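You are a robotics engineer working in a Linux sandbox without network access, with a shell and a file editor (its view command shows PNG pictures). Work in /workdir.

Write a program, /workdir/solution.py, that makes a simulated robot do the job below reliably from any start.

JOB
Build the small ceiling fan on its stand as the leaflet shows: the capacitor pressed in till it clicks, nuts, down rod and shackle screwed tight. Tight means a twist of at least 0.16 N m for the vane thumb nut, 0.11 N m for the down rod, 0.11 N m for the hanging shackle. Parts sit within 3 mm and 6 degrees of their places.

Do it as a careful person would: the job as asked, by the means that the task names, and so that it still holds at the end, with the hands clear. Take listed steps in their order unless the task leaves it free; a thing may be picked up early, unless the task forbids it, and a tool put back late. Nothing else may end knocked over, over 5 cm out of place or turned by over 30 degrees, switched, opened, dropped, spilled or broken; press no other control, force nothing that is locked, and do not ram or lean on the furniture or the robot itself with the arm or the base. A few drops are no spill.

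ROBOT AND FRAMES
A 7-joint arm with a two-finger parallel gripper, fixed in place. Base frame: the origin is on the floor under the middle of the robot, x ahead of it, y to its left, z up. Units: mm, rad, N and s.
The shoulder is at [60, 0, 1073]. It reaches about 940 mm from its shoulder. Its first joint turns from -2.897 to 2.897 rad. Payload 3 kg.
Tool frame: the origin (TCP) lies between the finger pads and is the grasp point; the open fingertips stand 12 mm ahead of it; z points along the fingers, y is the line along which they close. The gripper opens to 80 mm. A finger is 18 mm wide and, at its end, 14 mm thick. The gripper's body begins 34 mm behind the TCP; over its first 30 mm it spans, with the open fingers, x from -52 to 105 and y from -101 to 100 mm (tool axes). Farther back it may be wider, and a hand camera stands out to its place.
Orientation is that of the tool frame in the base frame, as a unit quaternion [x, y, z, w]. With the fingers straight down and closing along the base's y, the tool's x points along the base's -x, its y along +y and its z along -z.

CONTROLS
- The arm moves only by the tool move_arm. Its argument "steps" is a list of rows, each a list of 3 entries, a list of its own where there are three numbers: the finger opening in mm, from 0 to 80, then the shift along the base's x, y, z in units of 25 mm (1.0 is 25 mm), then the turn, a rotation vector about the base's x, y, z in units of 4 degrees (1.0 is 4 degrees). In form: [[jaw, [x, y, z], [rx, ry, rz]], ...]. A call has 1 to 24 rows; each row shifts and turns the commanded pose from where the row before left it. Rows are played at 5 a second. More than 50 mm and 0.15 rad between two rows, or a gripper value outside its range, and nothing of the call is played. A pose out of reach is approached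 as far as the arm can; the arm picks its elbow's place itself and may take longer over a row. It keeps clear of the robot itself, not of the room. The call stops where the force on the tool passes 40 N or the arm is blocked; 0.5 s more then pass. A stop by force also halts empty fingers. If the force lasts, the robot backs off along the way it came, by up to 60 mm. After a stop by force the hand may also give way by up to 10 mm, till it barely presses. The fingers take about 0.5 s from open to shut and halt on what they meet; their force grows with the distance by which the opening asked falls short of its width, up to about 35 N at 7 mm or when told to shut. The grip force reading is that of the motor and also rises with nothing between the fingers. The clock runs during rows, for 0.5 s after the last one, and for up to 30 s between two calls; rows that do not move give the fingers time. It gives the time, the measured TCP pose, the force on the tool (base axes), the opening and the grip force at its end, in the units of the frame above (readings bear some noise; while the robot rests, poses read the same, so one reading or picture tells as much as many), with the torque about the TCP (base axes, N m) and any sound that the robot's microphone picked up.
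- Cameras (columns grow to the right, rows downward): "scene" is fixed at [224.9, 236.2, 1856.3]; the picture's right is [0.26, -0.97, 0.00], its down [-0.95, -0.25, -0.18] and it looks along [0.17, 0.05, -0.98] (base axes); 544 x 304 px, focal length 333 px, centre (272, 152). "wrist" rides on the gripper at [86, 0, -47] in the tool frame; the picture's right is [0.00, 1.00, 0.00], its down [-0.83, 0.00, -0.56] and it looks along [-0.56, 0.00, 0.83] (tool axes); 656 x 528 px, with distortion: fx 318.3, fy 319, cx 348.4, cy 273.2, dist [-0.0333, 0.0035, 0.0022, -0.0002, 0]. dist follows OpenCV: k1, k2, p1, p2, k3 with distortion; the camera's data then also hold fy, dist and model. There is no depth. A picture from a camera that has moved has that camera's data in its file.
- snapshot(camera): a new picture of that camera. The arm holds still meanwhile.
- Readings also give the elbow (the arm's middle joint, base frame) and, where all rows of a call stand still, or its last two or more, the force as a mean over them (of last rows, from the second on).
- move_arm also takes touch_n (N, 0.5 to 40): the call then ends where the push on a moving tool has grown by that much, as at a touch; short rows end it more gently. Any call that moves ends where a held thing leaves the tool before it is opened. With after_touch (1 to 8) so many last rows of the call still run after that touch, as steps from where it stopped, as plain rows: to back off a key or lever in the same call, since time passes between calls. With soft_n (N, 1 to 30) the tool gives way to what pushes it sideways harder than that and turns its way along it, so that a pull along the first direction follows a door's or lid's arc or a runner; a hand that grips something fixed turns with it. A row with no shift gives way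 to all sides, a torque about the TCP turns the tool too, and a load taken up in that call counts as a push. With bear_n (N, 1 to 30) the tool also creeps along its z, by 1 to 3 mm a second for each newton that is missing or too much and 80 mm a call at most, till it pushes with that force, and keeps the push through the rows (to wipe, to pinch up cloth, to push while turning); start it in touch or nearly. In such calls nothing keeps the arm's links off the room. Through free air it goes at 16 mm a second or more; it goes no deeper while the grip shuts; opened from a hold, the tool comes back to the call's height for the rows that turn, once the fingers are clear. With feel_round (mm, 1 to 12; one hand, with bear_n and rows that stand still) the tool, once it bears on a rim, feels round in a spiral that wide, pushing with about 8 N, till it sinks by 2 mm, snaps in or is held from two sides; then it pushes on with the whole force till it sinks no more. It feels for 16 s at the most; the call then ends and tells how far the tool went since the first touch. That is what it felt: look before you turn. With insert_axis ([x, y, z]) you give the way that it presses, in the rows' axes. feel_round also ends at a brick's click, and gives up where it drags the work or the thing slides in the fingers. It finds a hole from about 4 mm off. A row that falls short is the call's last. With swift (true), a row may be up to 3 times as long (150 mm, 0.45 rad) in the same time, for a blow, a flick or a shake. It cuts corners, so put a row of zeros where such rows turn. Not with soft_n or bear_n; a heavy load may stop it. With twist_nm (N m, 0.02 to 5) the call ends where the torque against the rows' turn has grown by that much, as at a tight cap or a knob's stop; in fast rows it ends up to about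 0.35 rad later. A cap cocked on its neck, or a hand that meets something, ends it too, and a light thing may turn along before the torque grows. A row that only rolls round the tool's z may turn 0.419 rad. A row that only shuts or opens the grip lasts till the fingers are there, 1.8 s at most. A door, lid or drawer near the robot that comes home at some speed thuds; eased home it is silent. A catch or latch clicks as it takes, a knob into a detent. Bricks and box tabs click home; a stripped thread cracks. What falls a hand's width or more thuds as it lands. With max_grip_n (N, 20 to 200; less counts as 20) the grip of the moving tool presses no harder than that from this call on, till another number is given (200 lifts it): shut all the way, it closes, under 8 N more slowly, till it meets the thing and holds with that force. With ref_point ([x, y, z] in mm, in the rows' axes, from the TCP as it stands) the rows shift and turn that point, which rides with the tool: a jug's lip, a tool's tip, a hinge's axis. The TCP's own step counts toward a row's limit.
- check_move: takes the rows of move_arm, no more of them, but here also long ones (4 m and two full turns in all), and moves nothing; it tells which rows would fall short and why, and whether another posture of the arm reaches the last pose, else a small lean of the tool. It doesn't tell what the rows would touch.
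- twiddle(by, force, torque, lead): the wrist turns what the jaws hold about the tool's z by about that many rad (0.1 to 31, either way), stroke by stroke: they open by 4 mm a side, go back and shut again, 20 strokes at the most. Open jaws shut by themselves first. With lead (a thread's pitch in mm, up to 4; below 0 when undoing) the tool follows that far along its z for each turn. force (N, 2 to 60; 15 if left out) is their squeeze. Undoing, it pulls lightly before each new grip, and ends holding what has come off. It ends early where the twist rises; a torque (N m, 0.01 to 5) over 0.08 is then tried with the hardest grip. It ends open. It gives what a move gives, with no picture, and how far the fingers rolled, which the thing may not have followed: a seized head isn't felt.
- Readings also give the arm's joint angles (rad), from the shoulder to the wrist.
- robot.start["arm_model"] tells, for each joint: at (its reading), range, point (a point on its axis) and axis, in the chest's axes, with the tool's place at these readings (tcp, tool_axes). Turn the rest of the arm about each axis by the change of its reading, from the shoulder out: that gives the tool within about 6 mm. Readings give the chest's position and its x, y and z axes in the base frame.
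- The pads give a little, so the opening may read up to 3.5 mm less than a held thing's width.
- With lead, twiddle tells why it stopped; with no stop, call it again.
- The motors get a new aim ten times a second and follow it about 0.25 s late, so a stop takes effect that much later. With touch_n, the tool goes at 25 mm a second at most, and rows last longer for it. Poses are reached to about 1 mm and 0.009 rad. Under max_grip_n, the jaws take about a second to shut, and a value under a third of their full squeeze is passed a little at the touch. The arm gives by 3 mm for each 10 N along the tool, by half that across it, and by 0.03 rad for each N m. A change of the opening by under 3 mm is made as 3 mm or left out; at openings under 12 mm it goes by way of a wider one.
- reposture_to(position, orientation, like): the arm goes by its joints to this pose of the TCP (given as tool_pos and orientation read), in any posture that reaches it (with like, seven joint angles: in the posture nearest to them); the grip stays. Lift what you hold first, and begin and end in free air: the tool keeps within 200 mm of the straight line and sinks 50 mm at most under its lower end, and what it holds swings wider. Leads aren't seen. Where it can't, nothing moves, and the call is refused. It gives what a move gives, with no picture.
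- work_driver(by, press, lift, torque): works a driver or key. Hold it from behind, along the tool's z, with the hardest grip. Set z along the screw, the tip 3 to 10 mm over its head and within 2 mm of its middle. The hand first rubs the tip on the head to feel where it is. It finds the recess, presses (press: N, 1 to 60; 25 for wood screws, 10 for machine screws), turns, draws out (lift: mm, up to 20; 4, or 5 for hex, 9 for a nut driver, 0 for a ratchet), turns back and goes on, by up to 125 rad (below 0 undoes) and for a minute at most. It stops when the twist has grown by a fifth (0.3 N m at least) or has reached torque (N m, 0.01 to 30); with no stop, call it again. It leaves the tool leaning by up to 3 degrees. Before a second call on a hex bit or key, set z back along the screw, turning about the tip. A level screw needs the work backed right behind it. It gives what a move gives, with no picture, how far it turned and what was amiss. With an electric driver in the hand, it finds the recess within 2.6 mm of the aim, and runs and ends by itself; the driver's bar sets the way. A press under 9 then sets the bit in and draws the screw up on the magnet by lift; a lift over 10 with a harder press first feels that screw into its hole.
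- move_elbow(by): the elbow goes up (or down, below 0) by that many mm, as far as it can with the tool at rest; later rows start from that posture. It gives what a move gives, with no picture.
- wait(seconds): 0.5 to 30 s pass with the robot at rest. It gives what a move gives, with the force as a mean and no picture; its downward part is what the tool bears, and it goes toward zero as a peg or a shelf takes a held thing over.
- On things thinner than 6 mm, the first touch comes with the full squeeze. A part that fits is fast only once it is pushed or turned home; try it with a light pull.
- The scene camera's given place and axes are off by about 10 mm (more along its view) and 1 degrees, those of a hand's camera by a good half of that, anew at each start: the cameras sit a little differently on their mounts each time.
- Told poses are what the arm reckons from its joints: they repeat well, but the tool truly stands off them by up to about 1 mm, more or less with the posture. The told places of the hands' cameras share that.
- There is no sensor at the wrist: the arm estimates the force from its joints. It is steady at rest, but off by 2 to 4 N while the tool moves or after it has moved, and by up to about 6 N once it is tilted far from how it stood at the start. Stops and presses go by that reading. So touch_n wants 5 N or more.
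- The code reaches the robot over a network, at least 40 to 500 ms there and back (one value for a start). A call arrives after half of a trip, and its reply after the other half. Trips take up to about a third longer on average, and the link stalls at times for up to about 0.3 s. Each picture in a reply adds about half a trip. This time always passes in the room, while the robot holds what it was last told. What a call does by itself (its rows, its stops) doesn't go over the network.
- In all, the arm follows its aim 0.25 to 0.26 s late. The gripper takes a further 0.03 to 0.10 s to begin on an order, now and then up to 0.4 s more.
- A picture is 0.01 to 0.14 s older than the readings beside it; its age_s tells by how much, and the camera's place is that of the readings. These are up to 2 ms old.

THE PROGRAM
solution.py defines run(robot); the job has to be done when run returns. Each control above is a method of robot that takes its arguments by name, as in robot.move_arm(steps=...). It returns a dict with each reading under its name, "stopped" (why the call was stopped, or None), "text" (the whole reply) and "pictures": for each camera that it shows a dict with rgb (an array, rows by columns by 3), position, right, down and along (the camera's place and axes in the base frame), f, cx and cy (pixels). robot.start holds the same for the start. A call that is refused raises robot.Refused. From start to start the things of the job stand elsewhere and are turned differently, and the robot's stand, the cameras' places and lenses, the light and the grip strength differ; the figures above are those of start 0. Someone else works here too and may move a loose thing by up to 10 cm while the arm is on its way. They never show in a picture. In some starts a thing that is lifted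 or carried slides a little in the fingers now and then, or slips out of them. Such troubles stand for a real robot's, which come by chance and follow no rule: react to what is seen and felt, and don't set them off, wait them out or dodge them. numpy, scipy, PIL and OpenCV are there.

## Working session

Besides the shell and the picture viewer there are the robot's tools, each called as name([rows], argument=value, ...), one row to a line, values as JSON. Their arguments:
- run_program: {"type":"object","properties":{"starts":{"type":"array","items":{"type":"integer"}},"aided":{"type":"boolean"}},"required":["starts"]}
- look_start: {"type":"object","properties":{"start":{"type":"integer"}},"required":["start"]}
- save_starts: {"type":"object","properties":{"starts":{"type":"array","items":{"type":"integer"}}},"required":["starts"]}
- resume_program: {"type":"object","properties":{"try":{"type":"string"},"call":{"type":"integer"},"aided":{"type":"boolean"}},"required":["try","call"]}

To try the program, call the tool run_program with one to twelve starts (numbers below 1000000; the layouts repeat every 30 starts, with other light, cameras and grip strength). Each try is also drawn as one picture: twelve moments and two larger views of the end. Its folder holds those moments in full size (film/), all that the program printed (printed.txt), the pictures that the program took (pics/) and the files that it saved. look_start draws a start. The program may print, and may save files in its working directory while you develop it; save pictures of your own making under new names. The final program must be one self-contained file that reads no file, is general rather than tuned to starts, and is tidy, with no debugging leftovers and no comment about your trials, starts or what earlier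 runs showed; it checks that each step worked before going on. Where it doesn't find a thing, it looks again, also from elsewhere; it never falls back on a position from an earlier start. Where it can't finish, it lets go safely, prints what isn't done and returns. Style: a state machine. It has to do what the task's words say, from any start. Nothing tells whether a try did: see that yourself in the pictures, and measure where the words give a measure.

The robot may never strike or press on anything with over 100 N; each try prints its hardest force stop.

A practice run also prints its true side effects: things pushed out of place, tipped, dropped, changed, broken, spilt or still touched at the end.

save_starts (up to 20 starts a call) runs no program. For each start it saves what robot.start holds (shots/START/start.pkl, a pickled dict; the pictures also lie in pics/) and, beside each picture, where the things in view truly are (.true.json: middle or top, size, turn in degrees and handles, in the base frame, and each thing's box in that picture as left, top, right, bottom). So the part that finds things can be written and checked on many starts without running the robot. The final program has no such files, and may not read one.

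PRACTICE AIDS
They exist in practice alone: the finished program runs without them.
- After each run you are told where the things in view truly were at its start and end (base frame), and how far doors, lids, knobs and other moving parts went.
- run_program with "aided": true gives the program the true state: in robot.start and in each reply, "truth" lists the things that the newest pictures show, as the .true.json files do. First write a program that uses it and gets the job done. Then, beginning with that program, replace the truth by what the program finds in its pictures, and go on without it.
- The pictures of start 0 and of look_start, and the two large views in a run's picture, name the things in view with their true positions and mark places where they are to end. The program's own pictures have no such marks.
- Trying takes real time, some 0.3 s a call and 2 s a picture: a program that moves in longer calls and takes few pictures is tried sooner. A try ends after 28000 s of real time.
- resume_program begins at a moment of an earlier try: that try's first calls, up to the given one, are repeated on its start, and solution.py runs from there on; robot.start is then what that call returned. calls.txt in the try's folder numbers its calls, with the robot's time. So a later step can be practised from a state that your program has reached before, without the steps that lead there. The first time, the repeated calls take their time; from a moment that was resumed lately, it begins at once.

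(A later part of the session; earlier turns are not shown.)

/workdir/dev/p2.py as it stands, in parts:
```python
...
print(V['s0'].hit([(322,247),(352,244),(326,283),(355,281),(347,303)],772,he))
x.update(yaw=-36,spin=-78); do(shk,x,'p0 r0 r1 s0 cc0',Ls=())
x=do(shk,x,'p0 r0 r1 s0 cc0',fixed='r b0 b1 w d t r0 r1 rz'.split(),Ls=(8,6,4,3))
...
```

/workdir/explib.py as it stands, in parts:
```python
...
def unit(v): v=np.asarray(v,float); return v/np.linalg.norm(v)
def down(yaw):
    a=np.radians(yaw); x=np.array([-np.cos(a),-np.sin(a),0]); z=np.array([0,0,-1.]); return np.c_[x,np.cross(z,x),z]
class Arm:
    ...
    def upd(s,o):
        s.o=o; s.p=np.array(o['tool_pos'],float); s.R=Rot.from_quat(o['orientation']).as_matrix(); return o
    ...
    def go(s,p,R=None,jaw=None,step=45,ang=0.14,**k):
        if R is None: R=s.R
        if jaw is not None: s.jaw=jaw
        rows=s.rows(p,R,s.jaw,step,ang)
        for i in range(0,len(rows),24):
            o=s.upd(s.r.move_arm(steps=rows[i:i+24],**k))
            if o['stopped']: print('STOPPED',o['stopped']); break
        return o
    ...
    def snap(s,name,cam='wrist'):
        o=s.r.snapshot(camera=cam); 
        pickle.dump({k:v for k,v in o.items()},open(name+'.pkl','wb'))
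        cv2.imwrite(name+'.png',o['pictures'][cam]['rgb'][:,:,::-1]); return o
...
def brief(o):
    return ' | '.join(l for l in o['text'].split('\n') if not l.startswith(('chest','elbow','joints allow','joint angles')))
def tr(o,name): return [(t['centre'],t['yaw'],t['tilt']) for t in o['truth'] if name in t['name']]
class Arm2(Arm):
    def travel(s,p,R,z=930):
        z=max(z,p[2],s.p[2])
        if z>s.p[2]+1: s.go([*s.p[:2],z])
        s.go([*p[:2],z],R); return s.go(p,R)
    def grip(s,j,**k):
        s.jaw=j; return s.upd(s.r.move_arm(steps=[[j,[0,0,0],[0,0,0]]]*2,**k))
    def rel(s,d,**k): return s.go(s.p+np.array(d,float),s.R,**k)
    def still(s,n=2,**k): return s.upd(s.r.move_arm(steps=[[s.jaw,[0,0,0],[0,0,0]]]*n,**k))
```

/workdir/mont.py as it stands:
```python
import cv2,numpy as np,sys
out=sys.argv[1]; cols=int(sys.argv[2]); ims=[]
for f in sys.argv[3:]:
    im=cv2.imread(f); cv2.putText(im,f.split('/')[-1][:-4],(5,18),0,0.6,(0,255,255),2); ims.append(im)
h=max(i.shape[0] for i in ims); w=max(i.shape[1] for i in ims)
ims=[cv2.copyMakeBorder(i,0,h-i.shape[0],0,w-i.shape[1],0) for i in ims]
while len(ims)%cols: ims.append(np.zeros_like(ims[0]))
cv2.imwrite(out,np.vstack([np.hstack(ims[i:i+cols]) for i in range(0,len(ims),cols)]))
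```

View /workdir/view/a.png

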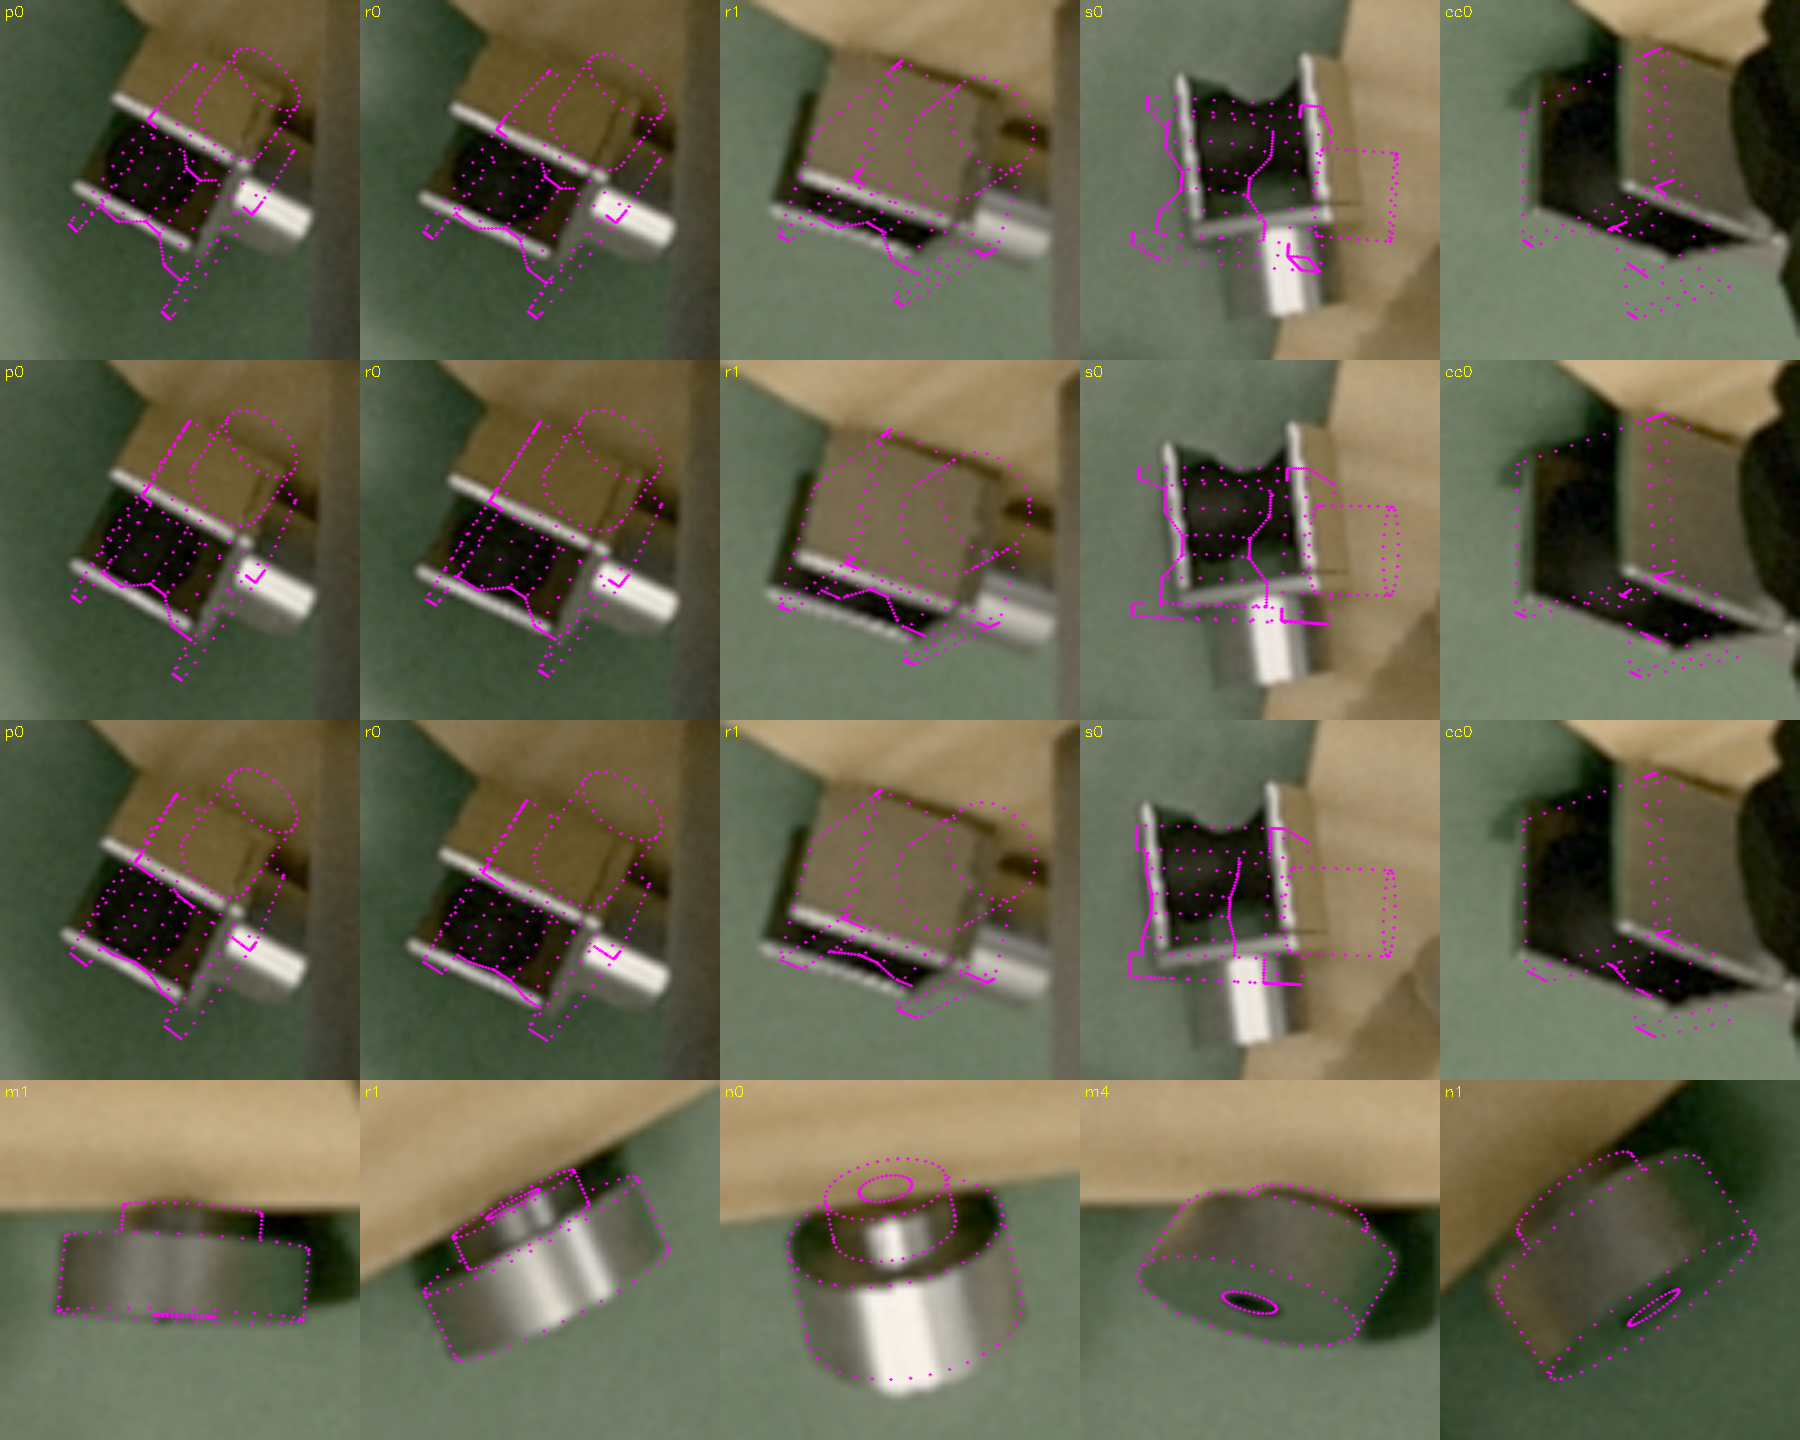

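```bash
cd /workdir/dev; sed -i 's/x.update(yaw=-36,spin=-78)/x.update(yaw=-116,spin=80,tilt=96)/; s/^do(nut.*//' p2.py; python3 p2.py
```

```text
[[759.24  66.68 772.  ]
 [736.63  78.09 772.  ]
 [772.69  93.98 772.  ]
 [751.11 105.65 772.  ]
 [766.78 117.74 772.  ]]
medres 0.63 n 1404 x=756.40(0.05) y=96.28(0.03) z=757.28(0.07) yaw=-114.60(0.10) tilt=96.95(0.13) spin=71.63(0.15)
medres 0.40 n 1430 x=756.91(0.05) y=96.18(0.05) z=758.44(0.07) yaw=-115.28(0.10) tilt=96.97(0.14) spin=72.58(0.20) r=11.20(0.12) b0=-8.24(0.08) b1=-5.44(0.06) w=14.78(0.06) d=12.05(0.06) t=2.69(0.10) r0=7.44(0.10) r1=10.63(0.06) rz=11.41(0.07)
```

View /workdir/view/a.png

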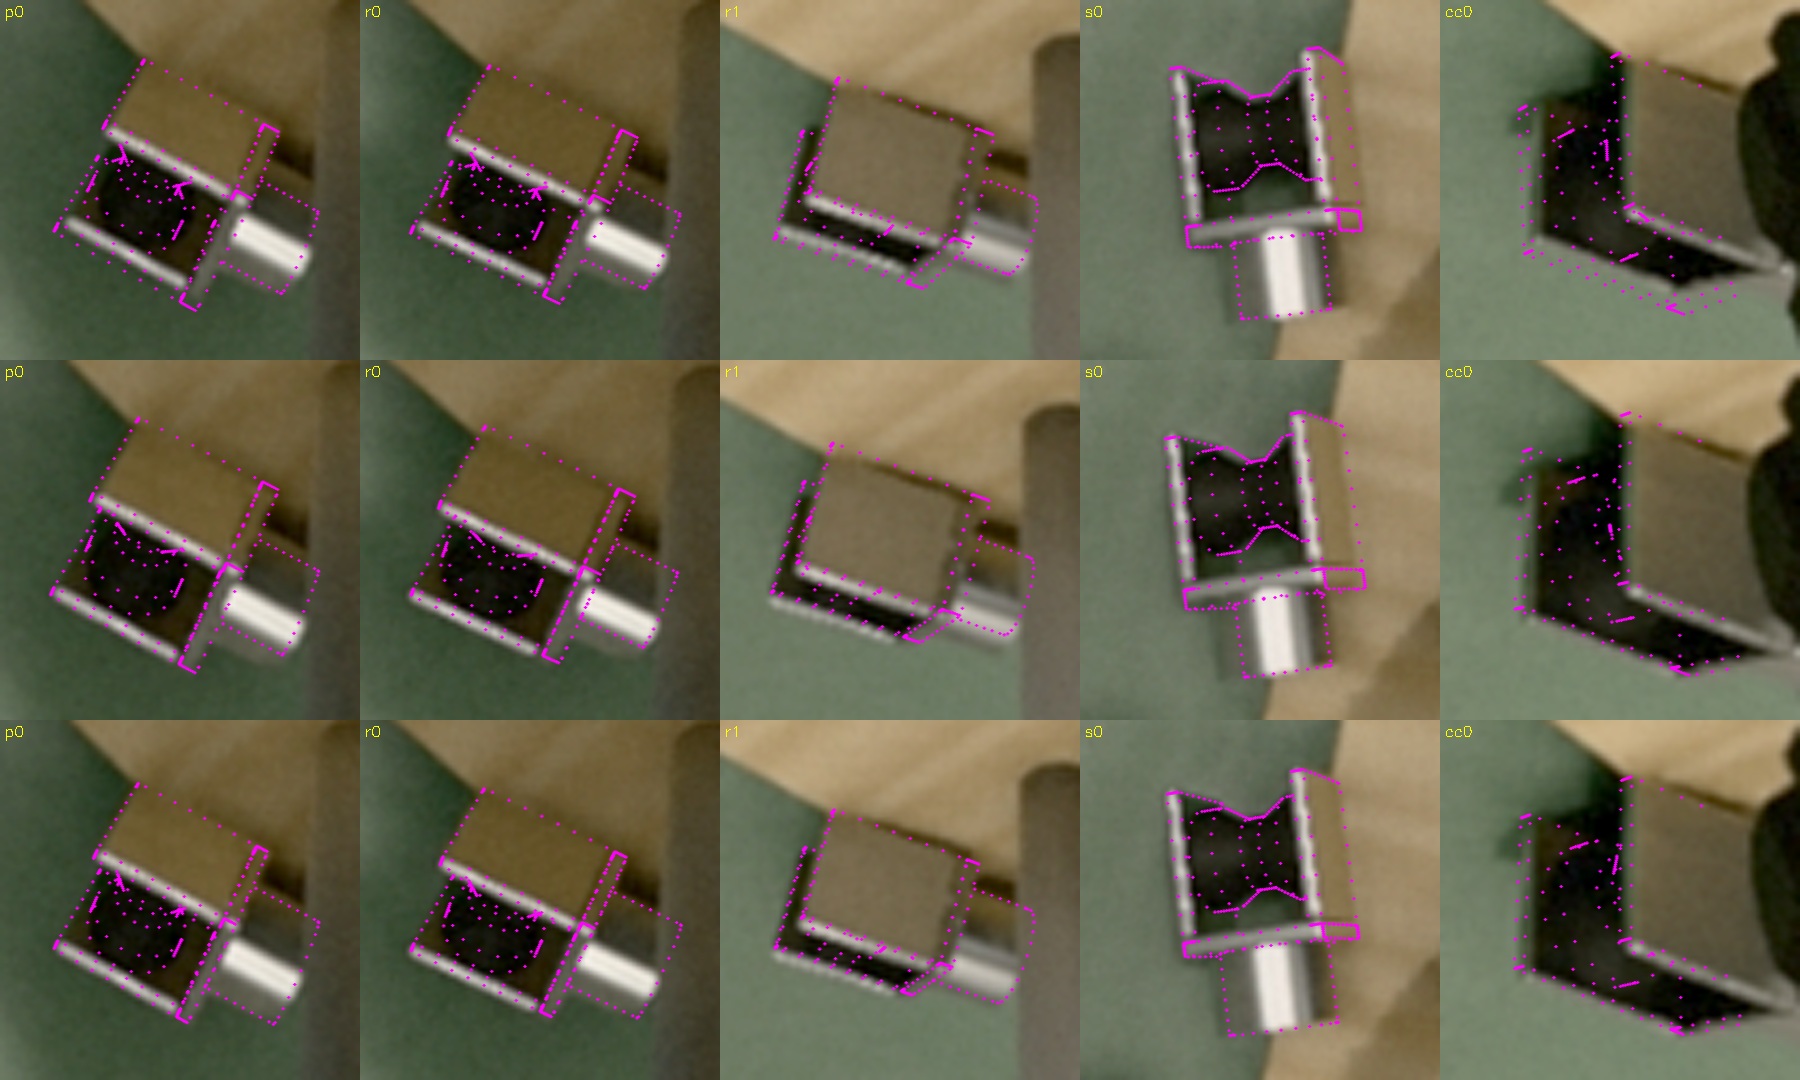

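```bash
cd /workdir; cat >> explib.py <<'E'
Z=np.array([0,0,1.])
def hd(d): return np.array([np.cos(np.radians(d)),np.sin(np.radians(d)),0])
def fr(x,z): x=unit(x); z=unit(z); return np.c_[x,np.cross(z,x),z]
E
cat explib.py > solution.py; cat >> solution.py <<'E'
def pick(a,g,R,jaw,z=900,lift=40):
    a.jaw=jaw; a.travel(g-R[:,2]*30,R,z=z); a.go(g-R[:,2]*6,R); o=a.go(g,R); print('at',g,brief(o)); print(brief(a.grip(0))); a.rel([0,0,lift])
def run(robot):
    a=Arm2(robot); a.jaw=45
    O=np.array([473.7,445.7,812.])
    pick(a,np.array([453,108.5,775.]),down(50),42)
    a.travel(np.array([560,185,785.]),down(50),z=820); a.rel([0,0,-14],touch_n=5); a.grip(45); a.rel([0,0,60])
    ax=hd(139.6); th=np.radians(44); R=fr(-ax*np.cos(th)+Z*np.sin(th),-ax*np.sin(th)-Z*np.cos(th))
    g=np.array([485.6,80,748+17.])+ax*12
    pick(a,g,R,36,z=850); a.snap('c_lift')
    w=hd(165); R=fr(-Z*np.cos(th)+w*np.sin(th),-Z*np.sin(th)-w*np.cos(th))
    t=O+w*70+Z*30+w*7
    a.travel(t+Z*15,R,z=920); a.snap('c_above'); o=a.rel([0,0,-22],touch_n=5); print(t,brief(o)); a.grip(36); a.go(a.p-R[:,2]*40); o=a.snap('c_stood'); print(tr(o,'capac'))
    c=np.array(tr(o,'capac')[0][0]); R=down(75)
    pick(a,c+Z*14,R,36,z=920,lift=20); a.snap('c_lift2')
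    t=O+25*hd(45)+Z*32
    a.travel(t+Z*14,R,z=860); a.snap('c_above2'); o=a.rel([0,0,-18],touch_n=5); print(t,brief(o)); print(tr(a.snap('c_t'),'capac'))
    for k in range(6):
        o=a.upd(robot.move_arm(steps=[[0,[0,0,-1.5/25],[0,0,0]]]+[[0,[0,0,0],[0,0,0]]]*2)); print(brief(o), {k:v for k,v in o.items() if 'sound' in k})
    a.grip(36); a.rel([0,0,50]); print(tr(a.snap('c_done'),'capac'))
    # rod
    R=down(10); pick(a,np.array([724,130,899.]),R,40,z=980,lift=8); print(brief(a.still())); a.rel([0,0,40]); a.snap('r_lift')
    R=down(45); t=O+Z*151
    a.travel(t+Z*22,R,z=1020); a.snap('r_above'); o=a.rel([0,0,-24],touch_n=5); print(t,brief(o)); print(tr(a.snap('r_t'),'down rod'))
    a.grip(40); a.still(5); print('released',tr(a.snap('r_rel'),'down rod'))
    for k in range(4):
        o=a.upd(robot.twiddle(by=31,lead=1.5,torque=0.16)); print(brief(o)); o=a.snap(f'r_tw{k}'); print(tr(o,'down rod'),tr(o,'fan motor'))
        if 'rose' in o['text'] or 'rose' in a.o['text']: break
    a.jaw=45; a.rel([0,0,50]); a.snap('r_done')
E
```

```text
(no output)
```

resume_program(try="runs/008_start0", call=41, aided=true)

```text
start 0: the program ran to its end; ended at 428 s after 77 calls; force stops 1, the hardest at 40 N; side effects: none; picture: runs/009_start0/film.png
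truly, at the start (base frame, mm): fan motor middle [448.0, 420.0, 785.0], turned -45.0 degrees; fan vane middle [110.0, 645.0, 766.0], turned 45.0 degrees; fan vane middle [170.0, 585.0, 766.0], turned 45.0 degrees; fan vane middle [230.0, 524.0, 766.0], turned 45.0 degrees; motor canopy middle [688.0, 211.0, 782.0], turned -137.0 degrees; rod sleeve middle [453.0, 109.0, 763.0], turned -55.0 degrees; ceiling canopy middle [583.0, -10.0, 772.0], turned 120.0 degrees; vane thumb nut middle [622.0, 105.0, 755.0], turned 60.0 degrees; vane thumb nut middle [508.0, 176.0, 755.0], turned -45.0 degrees; vane thumb nut middle [631.0, 289.0, 751.0], turned -168.0 degrees; capacitor middle [486.0, 80.0, 758.0], turned 50.0 degrees; down rod middle [724.0, 130.0, 832.0], turned -45.0 degrees; hanging shackle middle [756.0, 95.0, 759.0], turned -23.0 degrees
truly, at the end (base frame, mm): fan motor middle [448.0, 420.0, 785.0], turned -45.0 degrees; fan vane middle [110.0, 645.0, 766.0], turned 45.0 degrees; fan vane middle [170.0, 585.0, 766.0], turned 45.0 degrees; fan vane middle [434.0, 593.0, 818.0], turned 105.0 degrees; motor canopy middle [688.0, 212.0, 782.0], turned -137.0 degrees; rod sleeve middle [559.0, 184.0, 763.0], turned -56.0 degrees; ceiling canopy middle [582.0, -9.0, 772.0], turned 119.0 degrees; vane thumb nut middle [621.0, 106.0, 755.0], turned 60.0 degrees; vane thumb nut middle [632.0, 289.0, 751.0], turned -168.0 degrees; capacitor middle [491.0, 463.0, 830.0], turned 176.0 degrees; down rod middle [474.0, 446.0, 897.0], turned -8.0 degrees; hanging shackle middle [756.0, 95.0, 759.0], turned -24.0 degrees; leaflet middle [610.0, 675.0, 873.0], turned -52.0 degrees; parts board middle [168.0, 582.0, 750.0], turned -45.0 degrees; parts board middle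 [604.0, 130.0, 750.0], turned -45.0 degrees
[724.2, 131.4, 899.5] | orientation: [-0.086, 0.996, -0.002, 0.0] | force: [0.0, 0.8, -0.1] | torque: [-0.01, -0.03, 0.11] | width: 40.0 | gripper_force: 0.0 | stops so far: 1, the hardest at 40 N
time: 259.5 | tool_pos: [724.0, 131.4, 899.3] | orientation: [-0.086, 0.996, -0.001, 0.0] | force: [-0.3, 1.0, -0.1] | mean force: [-0.17, 0.93, 0.02] | torque: [0.02, -0.04, 0.12] | width: 17.4 | gripper_force: 34.7 | stops so far: 1, the hardest at 40 N
time: 261.4 | tool_pos: [724.3, 130.6, 907.6] | orientation: [-0.086, 0.996, -0.002, 0.0] | force: [0.0, -0.1, -1.4] | mean force: [0.07, -0.08, -1.3] | torque: [-0.05, 0.16, -0.04] | width: 17.4 | gripper_force: 34.4 | stops so far: 1, the hardest at 40 N
STOPPED stopped in row 1: the force on the tool changed by as much as was asked; the commanded pose now lies on the row's line, as far along as the tool got
[473.7 445.7 963. ] time: 268.2 | tool_pos: [473.8, 445.8, 973.9] | orientation: [-0.384, 0.923, -0.001, 0.0] | force: [-0.1, -1.2, 0.6] | torque: [0.14, 0.22, 0.09] | width: 17.4 | gripper_force: 34.9 | stops so far: 1, the hardest at 40 N | stopped in row 1: the force on the tool changed by as much as was asked; the commanded pose now lies on the row's line, as far along as the tool got
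[([474.0, 446.0, 907.0], -10.0, 0)]
released [([474.0, 446.0, 907.0], -10.0, 0)]
time: 333.5 | tool_pos: [473.7, 446.0, 969.3] | orientation: [0.676, 0.737, -0.001, -0.004] | force: [-0.8, 0.2, 1.0] | mean force: [-1.17, -0.25, 1.04] | torque: [0.02, -0.1, -0.08] | width: 28.5 | gripper_force: 0.1 | stops so far: 1, the hardest at 40 N | fingers rolled: 17.977 | strokes: 7
[([474.0, 446.0, 902.0], 40.0, 0)] [([448.0, 420.0, 785.0], -45.0, 0)]
time: 394.1 | tool_pos: [473.7, 446.0, 965.3] | orientation: [0.676, 0.737, 0.001, -0.006] | force: [-0.3, -0.1, 0.6] | mean force: [-0.37, 0.0, -0.02] | torque: [0.04, 0.19, -0.06] | width: 28.5 | gripper_force: 0.0 | stops so far: 1, the hardest at 40 N | fingers rolled: 15.708 | strokes: 6
[([474.0, 446.0, 898.0], -141.0, 0)] [([448.0, 420.0, 785.0], -45.0, 0)]
time: 426.9 | tool_pos: [473.4, 446.4, 964.4] | orientation: [0.803, -0.596, -0.006, -0.004] | force: [0.5, 0.4, -0.8] | mean force: [0.39, 0.4, -0.68] | torque: [0.06, -0.02, 0.06] | width: 28.5 | gripper_force: 0.0 | stops so far: 1, the hardest at 40 N | fingers rolled: 3.665 | strokes: 4 | stopped: the twist at the wrist rose to the torque asked for
[([474.0, 446.0, 897.0], -8.0, 0)] [([448.0, 420.0, 785.0], -45.0, 0)]
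```

```bash
cd /workdir; head -32 runs/009_start0/printed.txt | sed -E 's/orientation: [^|]*\|//; s/torque: [^|]*\|//; s/the commanded pose now.*//' ; r=runs/009_start0; python3 mont.py view/a.png 3 $r/{c_lift,c_above,c_stood,c_above2,r_above,r_done}.png
```

```text
at [453.  108.5 775. ] time: 198.7 | tool_pos: [453.7, 109.8, 779.9] |  force: [-5.0, 0.1, 13.4] |  width: 41.4 | gripper_force: 0.2
time: 199.6 | tool_pos: [454.9, 108.7, 779.9] |  force: [-1.4, 0.2, -0.1] | mean force: [-4.23, 0.01, 13.59] |  width: 26.6 | gripper_force: 4.1 | stops so far: 1, the hardest at 40 N | stopped in row 1: the force on the tool passed its limit at 40 N (the readings are from after the stop); the commanded pose is now the measured one
STOPPED stopped in row 1: the force on the tool changed by as much as was asked; 
at [476.46  87.78 765.  ] time: 214.2 | tool_pos: [477.2, 87.9, 764.5] |  force: [-2.3, 3.3, 0.6] |  width: 35.5 | gripper_force: 0.1 | stops so far: 1, the hardest at 40 N
time: 215.4 | tool_pos: [477.1, 87.9, 764.4] |  force: [-2.3, 3.5, 0.6] | mean force: [-2.34, 3.43, 0.54] |  width: 18.9 | gripper_force: 35.1 | stops so far: 1, the hardest at 40 N
STOPPED stopped in row 1: the force on the tool changed by as much as was asked; 
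[399.32 465.63 842.  ] time: 226.0 | tool_pos: [398.6, 466.1, 839.3] |  force: [-0.9, 3.9, 1.0] |  width: 18.9 | gripper_force: 35.2 | stops so far: 1, the hardest at 40 N | stopped in row 1: the force on the tool changed by as much as was asked; 
[([405.0, 464.0, 830.0], 177.0, 180)]
at [405. 464. 844.] time: 235.1 | tool_pos: [405.7, 464.9, 844.3] |  force: [-0.7, 0.5, 0.8] |  width: 35.9 | gripper_force: 0.1 | stops so far: 1, the hardest at 40 N
time: 236.3 | tool_pos: [405.6, 464.8, 844.2] |  force: [-0.6, 0.3, 0.7] | mean force: [-0.75, 0.39, 0.71] |  width: 18.9 | gripper_force: 34.9 | stops so far: 1, the hardest at 40 N
STOPPED stopped in row 1: the force on the tool changed by as much as was asked; 
[491.38 463.38 844.  ] time: 241.9 | tool_pos: [492.8, 463.8, 851.8] |  force: [-0.7, -1.2, 1.9] |  width: 18.9 | gripper_force: 35.2 | stops so far: 1, the hardest at 40 N | stopped in row 1: the force on the tool changed by as much as was asked; 
[([493.0, 463.0, 838.0], 177.0, 180)]
time: 243.3 | tool_pos: [492.7, 463.7, 851.8] |  force: [-1.0, -1.3, 3.5] | mean force: [-1.07, -1.41, 3.44] |  width: 18.9 | gripper_force: 35.2 | stops so far: 1, the hardest at 40 N {}
time: 244.5 | tool_pos: [492.7, 463.7, 851.8] |  force: [-1.9, -2.3, 7.5] | mean force: [-2.08, -2.41, 7.5] |  width: 18.9 | gripper_force: 35.4 | stops so far: 1, the hardest at 40 N {}
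time: 245.7 | tool_pos: [492.7, 463.8, 851.8] |  force: [-2.8, -3.0, 9.6] | mean force: [-2.72, -3.05, 9.54] |  width: 18.9 | gripper_force: 35.1 | stops so far: 1, the hardest at 40 N {}
time: 246.9 | tool_pos: [492.7, 463.8, 851.8] |  force: [-3.9, -4.2, 13.4] | mean force: [-3.96, -4.21, 13.47] |  width: 18.9 | gripper_force: 35.3 | stops so far: 1, the hardest at 40 N {}
time: 248.1 | tool_pos: [492.7, 463.9, 851.8] |  force: [-4.6, -4.7, 15.4] | mean force: [-4.5, -4.82, 15.51] |  width: 18.9 | gripper_force: 35.5 | stops so far: 1, the hardest at 40 N {}
time: 249.3 | tool_pos: [492.7, 463.8, 851.8] |  force: [-5.6, -4.1, 19.1] | mean force: [-5.66, -4.09, 18.95] |  width: 18.9 | gripper_force: 34.8 | stops so far: 1, the hardest at 40 N {}
[([489.0, 464.0, 832.0], 175.0, 170)]
at [724. 130. 899.] time: 258.3 | tool_pos: [724.2, 131.4, 899.5] |  force: [0.0, 0.8, -0.1] |  width: 40.0 | gripper_force: 0.0 | stops so far: 1, the hardest at 40 N
time: 259.5 | tool_pos: [724.0, 131.4, 899.3] |  force: [-0.3, 1.0, -0.1] | mean force: [-0.17, 0.93, 0.02] |  width: 17.4 | gripper_force: 34.7 | stops so far: 1, the hardest at 40 N
time: 261.4 | tool_pos: [724.3, 130.6, 907.6] |  force: [0.0, -0.1, -1.4] | mean force: [0.07, -0.08, -1.3] |  width: 17.4 | gripper_force: 34.4 | stops so far: 1, the hardest at 40 N
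STOPPED stopped in row 1: the force on the tool changed by as much as was asked; 
[473.7 445.7 963. ] time: 268.2 | tool_pos: [473.8, 445.8, 973.9] |  force: [-0.1, -1.2, 0.6] |  width: 17.4 | gripper_force: 34.9 | stops so far: 1, the hardest at 40 N | stopped in row 1: the force on the tool changed by as much as was asked; 
[([474.0, 446.0, 907.0], -10.0, 0)]
released [([474.0, 446.0, 907.0], -10.0, 0)]
time: 333.5 | tool_pos: [473.7, 446.0, 969.3] |  force: [-0.8, 0.2, 1.0] | mean force: [-1.17, -0.25, 1.04] |  width: 28.5 | gripper_force: 0.1 | stops so far: 1, the hardest at 40 N | fingers rolled: 17.977 | strokes: 7
[([474.0, 446.0, 902.0], 40.0, 0)] [([448.0, 420.0, 785.0], -45.0, 0)]
time: 394.1 | tool_pos: [473.7, 446.0, 965.3] |  force: [-0.3, -0.1, 0.6] | mean force: [-0.37, 0.0, -0.02] |  width: 28.5 | gripper_force: 0.0 | stops so far: 1, the hardest at 40 N | fingers rolled: 15.708 | strokes: 6
[([474.0, 446.0, 898.0], -141.0, 0)] [([448.0, 420.0, 785.0], -45.0, 0)]
time: 426.9 | tool_pos: [473.4, 446.4, 964.4] |  force: [0.5, 0.4, -0.8] | mean force: [0.39, 0.4, -0.68] |  width: 28.5 | gripper_force: 0.0 | stops so far: 1, the hardest at 40 N | fingers rolled: 3.665 | strokes: 4 | stopped: the twist at the wrist rose to the torque asked for
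```

View /workdir/view/a.png

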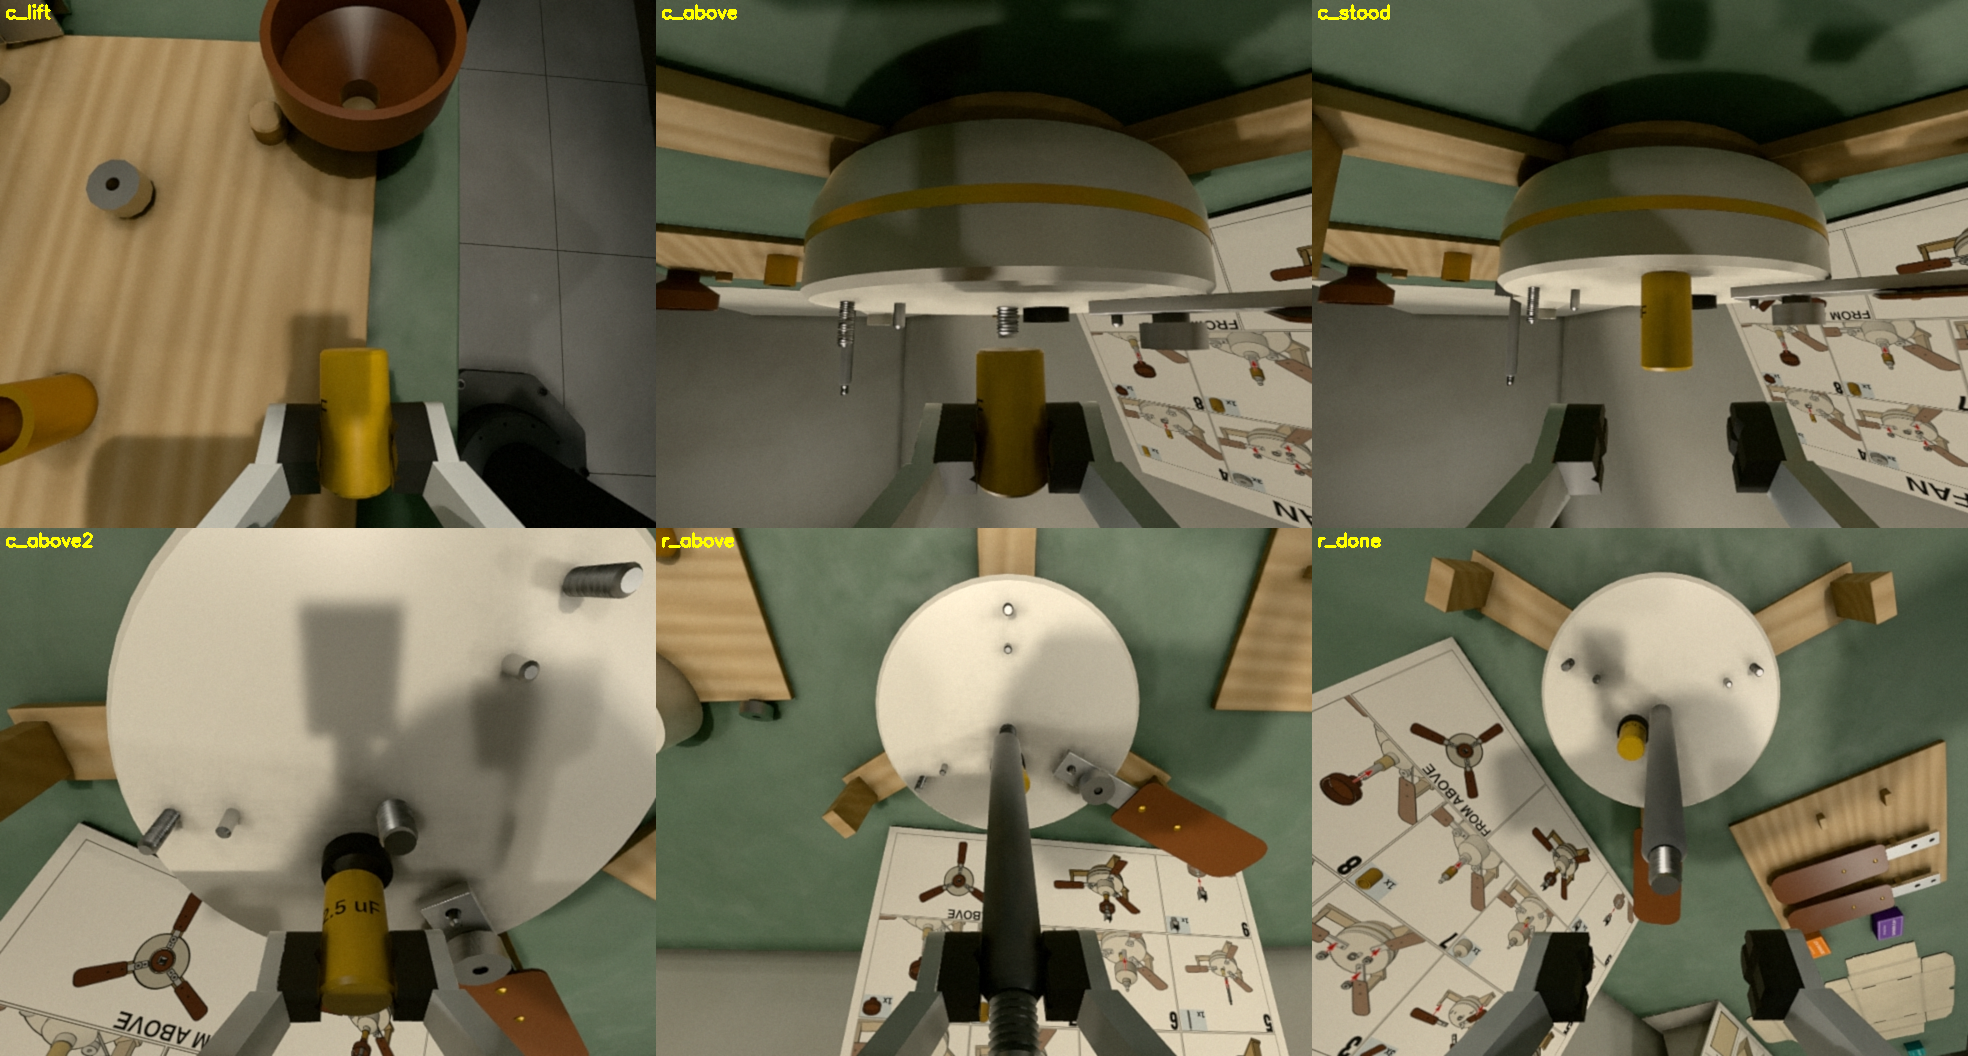

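```bash
cd /workdir/dev; python3 - <<'E'
import cv2,numpy as np
r='/workdir/runs/009_start0/'
def crop(n,x,y,w=70):
    im=cv2.imread(r+n+'.png'); im=cv2.copyMakeBorder(im,100,100,100,100,0)[y+100-w//2:y+100+w//2,x+100-w//2:x+100+w//2]
    im=(255*(im/255.)**.6).astype('u1')
    return cv2.resize(im,(560,560),interpolation=cv2.INTER_CUBIC)
rows=[[crop('c_lift',355,425,170),crop('c_above',355,425,170),crop('c_stood',355,322,120)],
[crop('c_lift2',355,415,170),crop('../008_start0/n_lift',130,80,210),crop('../006_start0/cc0',590,55,120)]]
cv2.imwrite('/workdir/view/a.png',np.vstack([np.hstack(x) for x in rows]))
E
```

```text
(no output)
```

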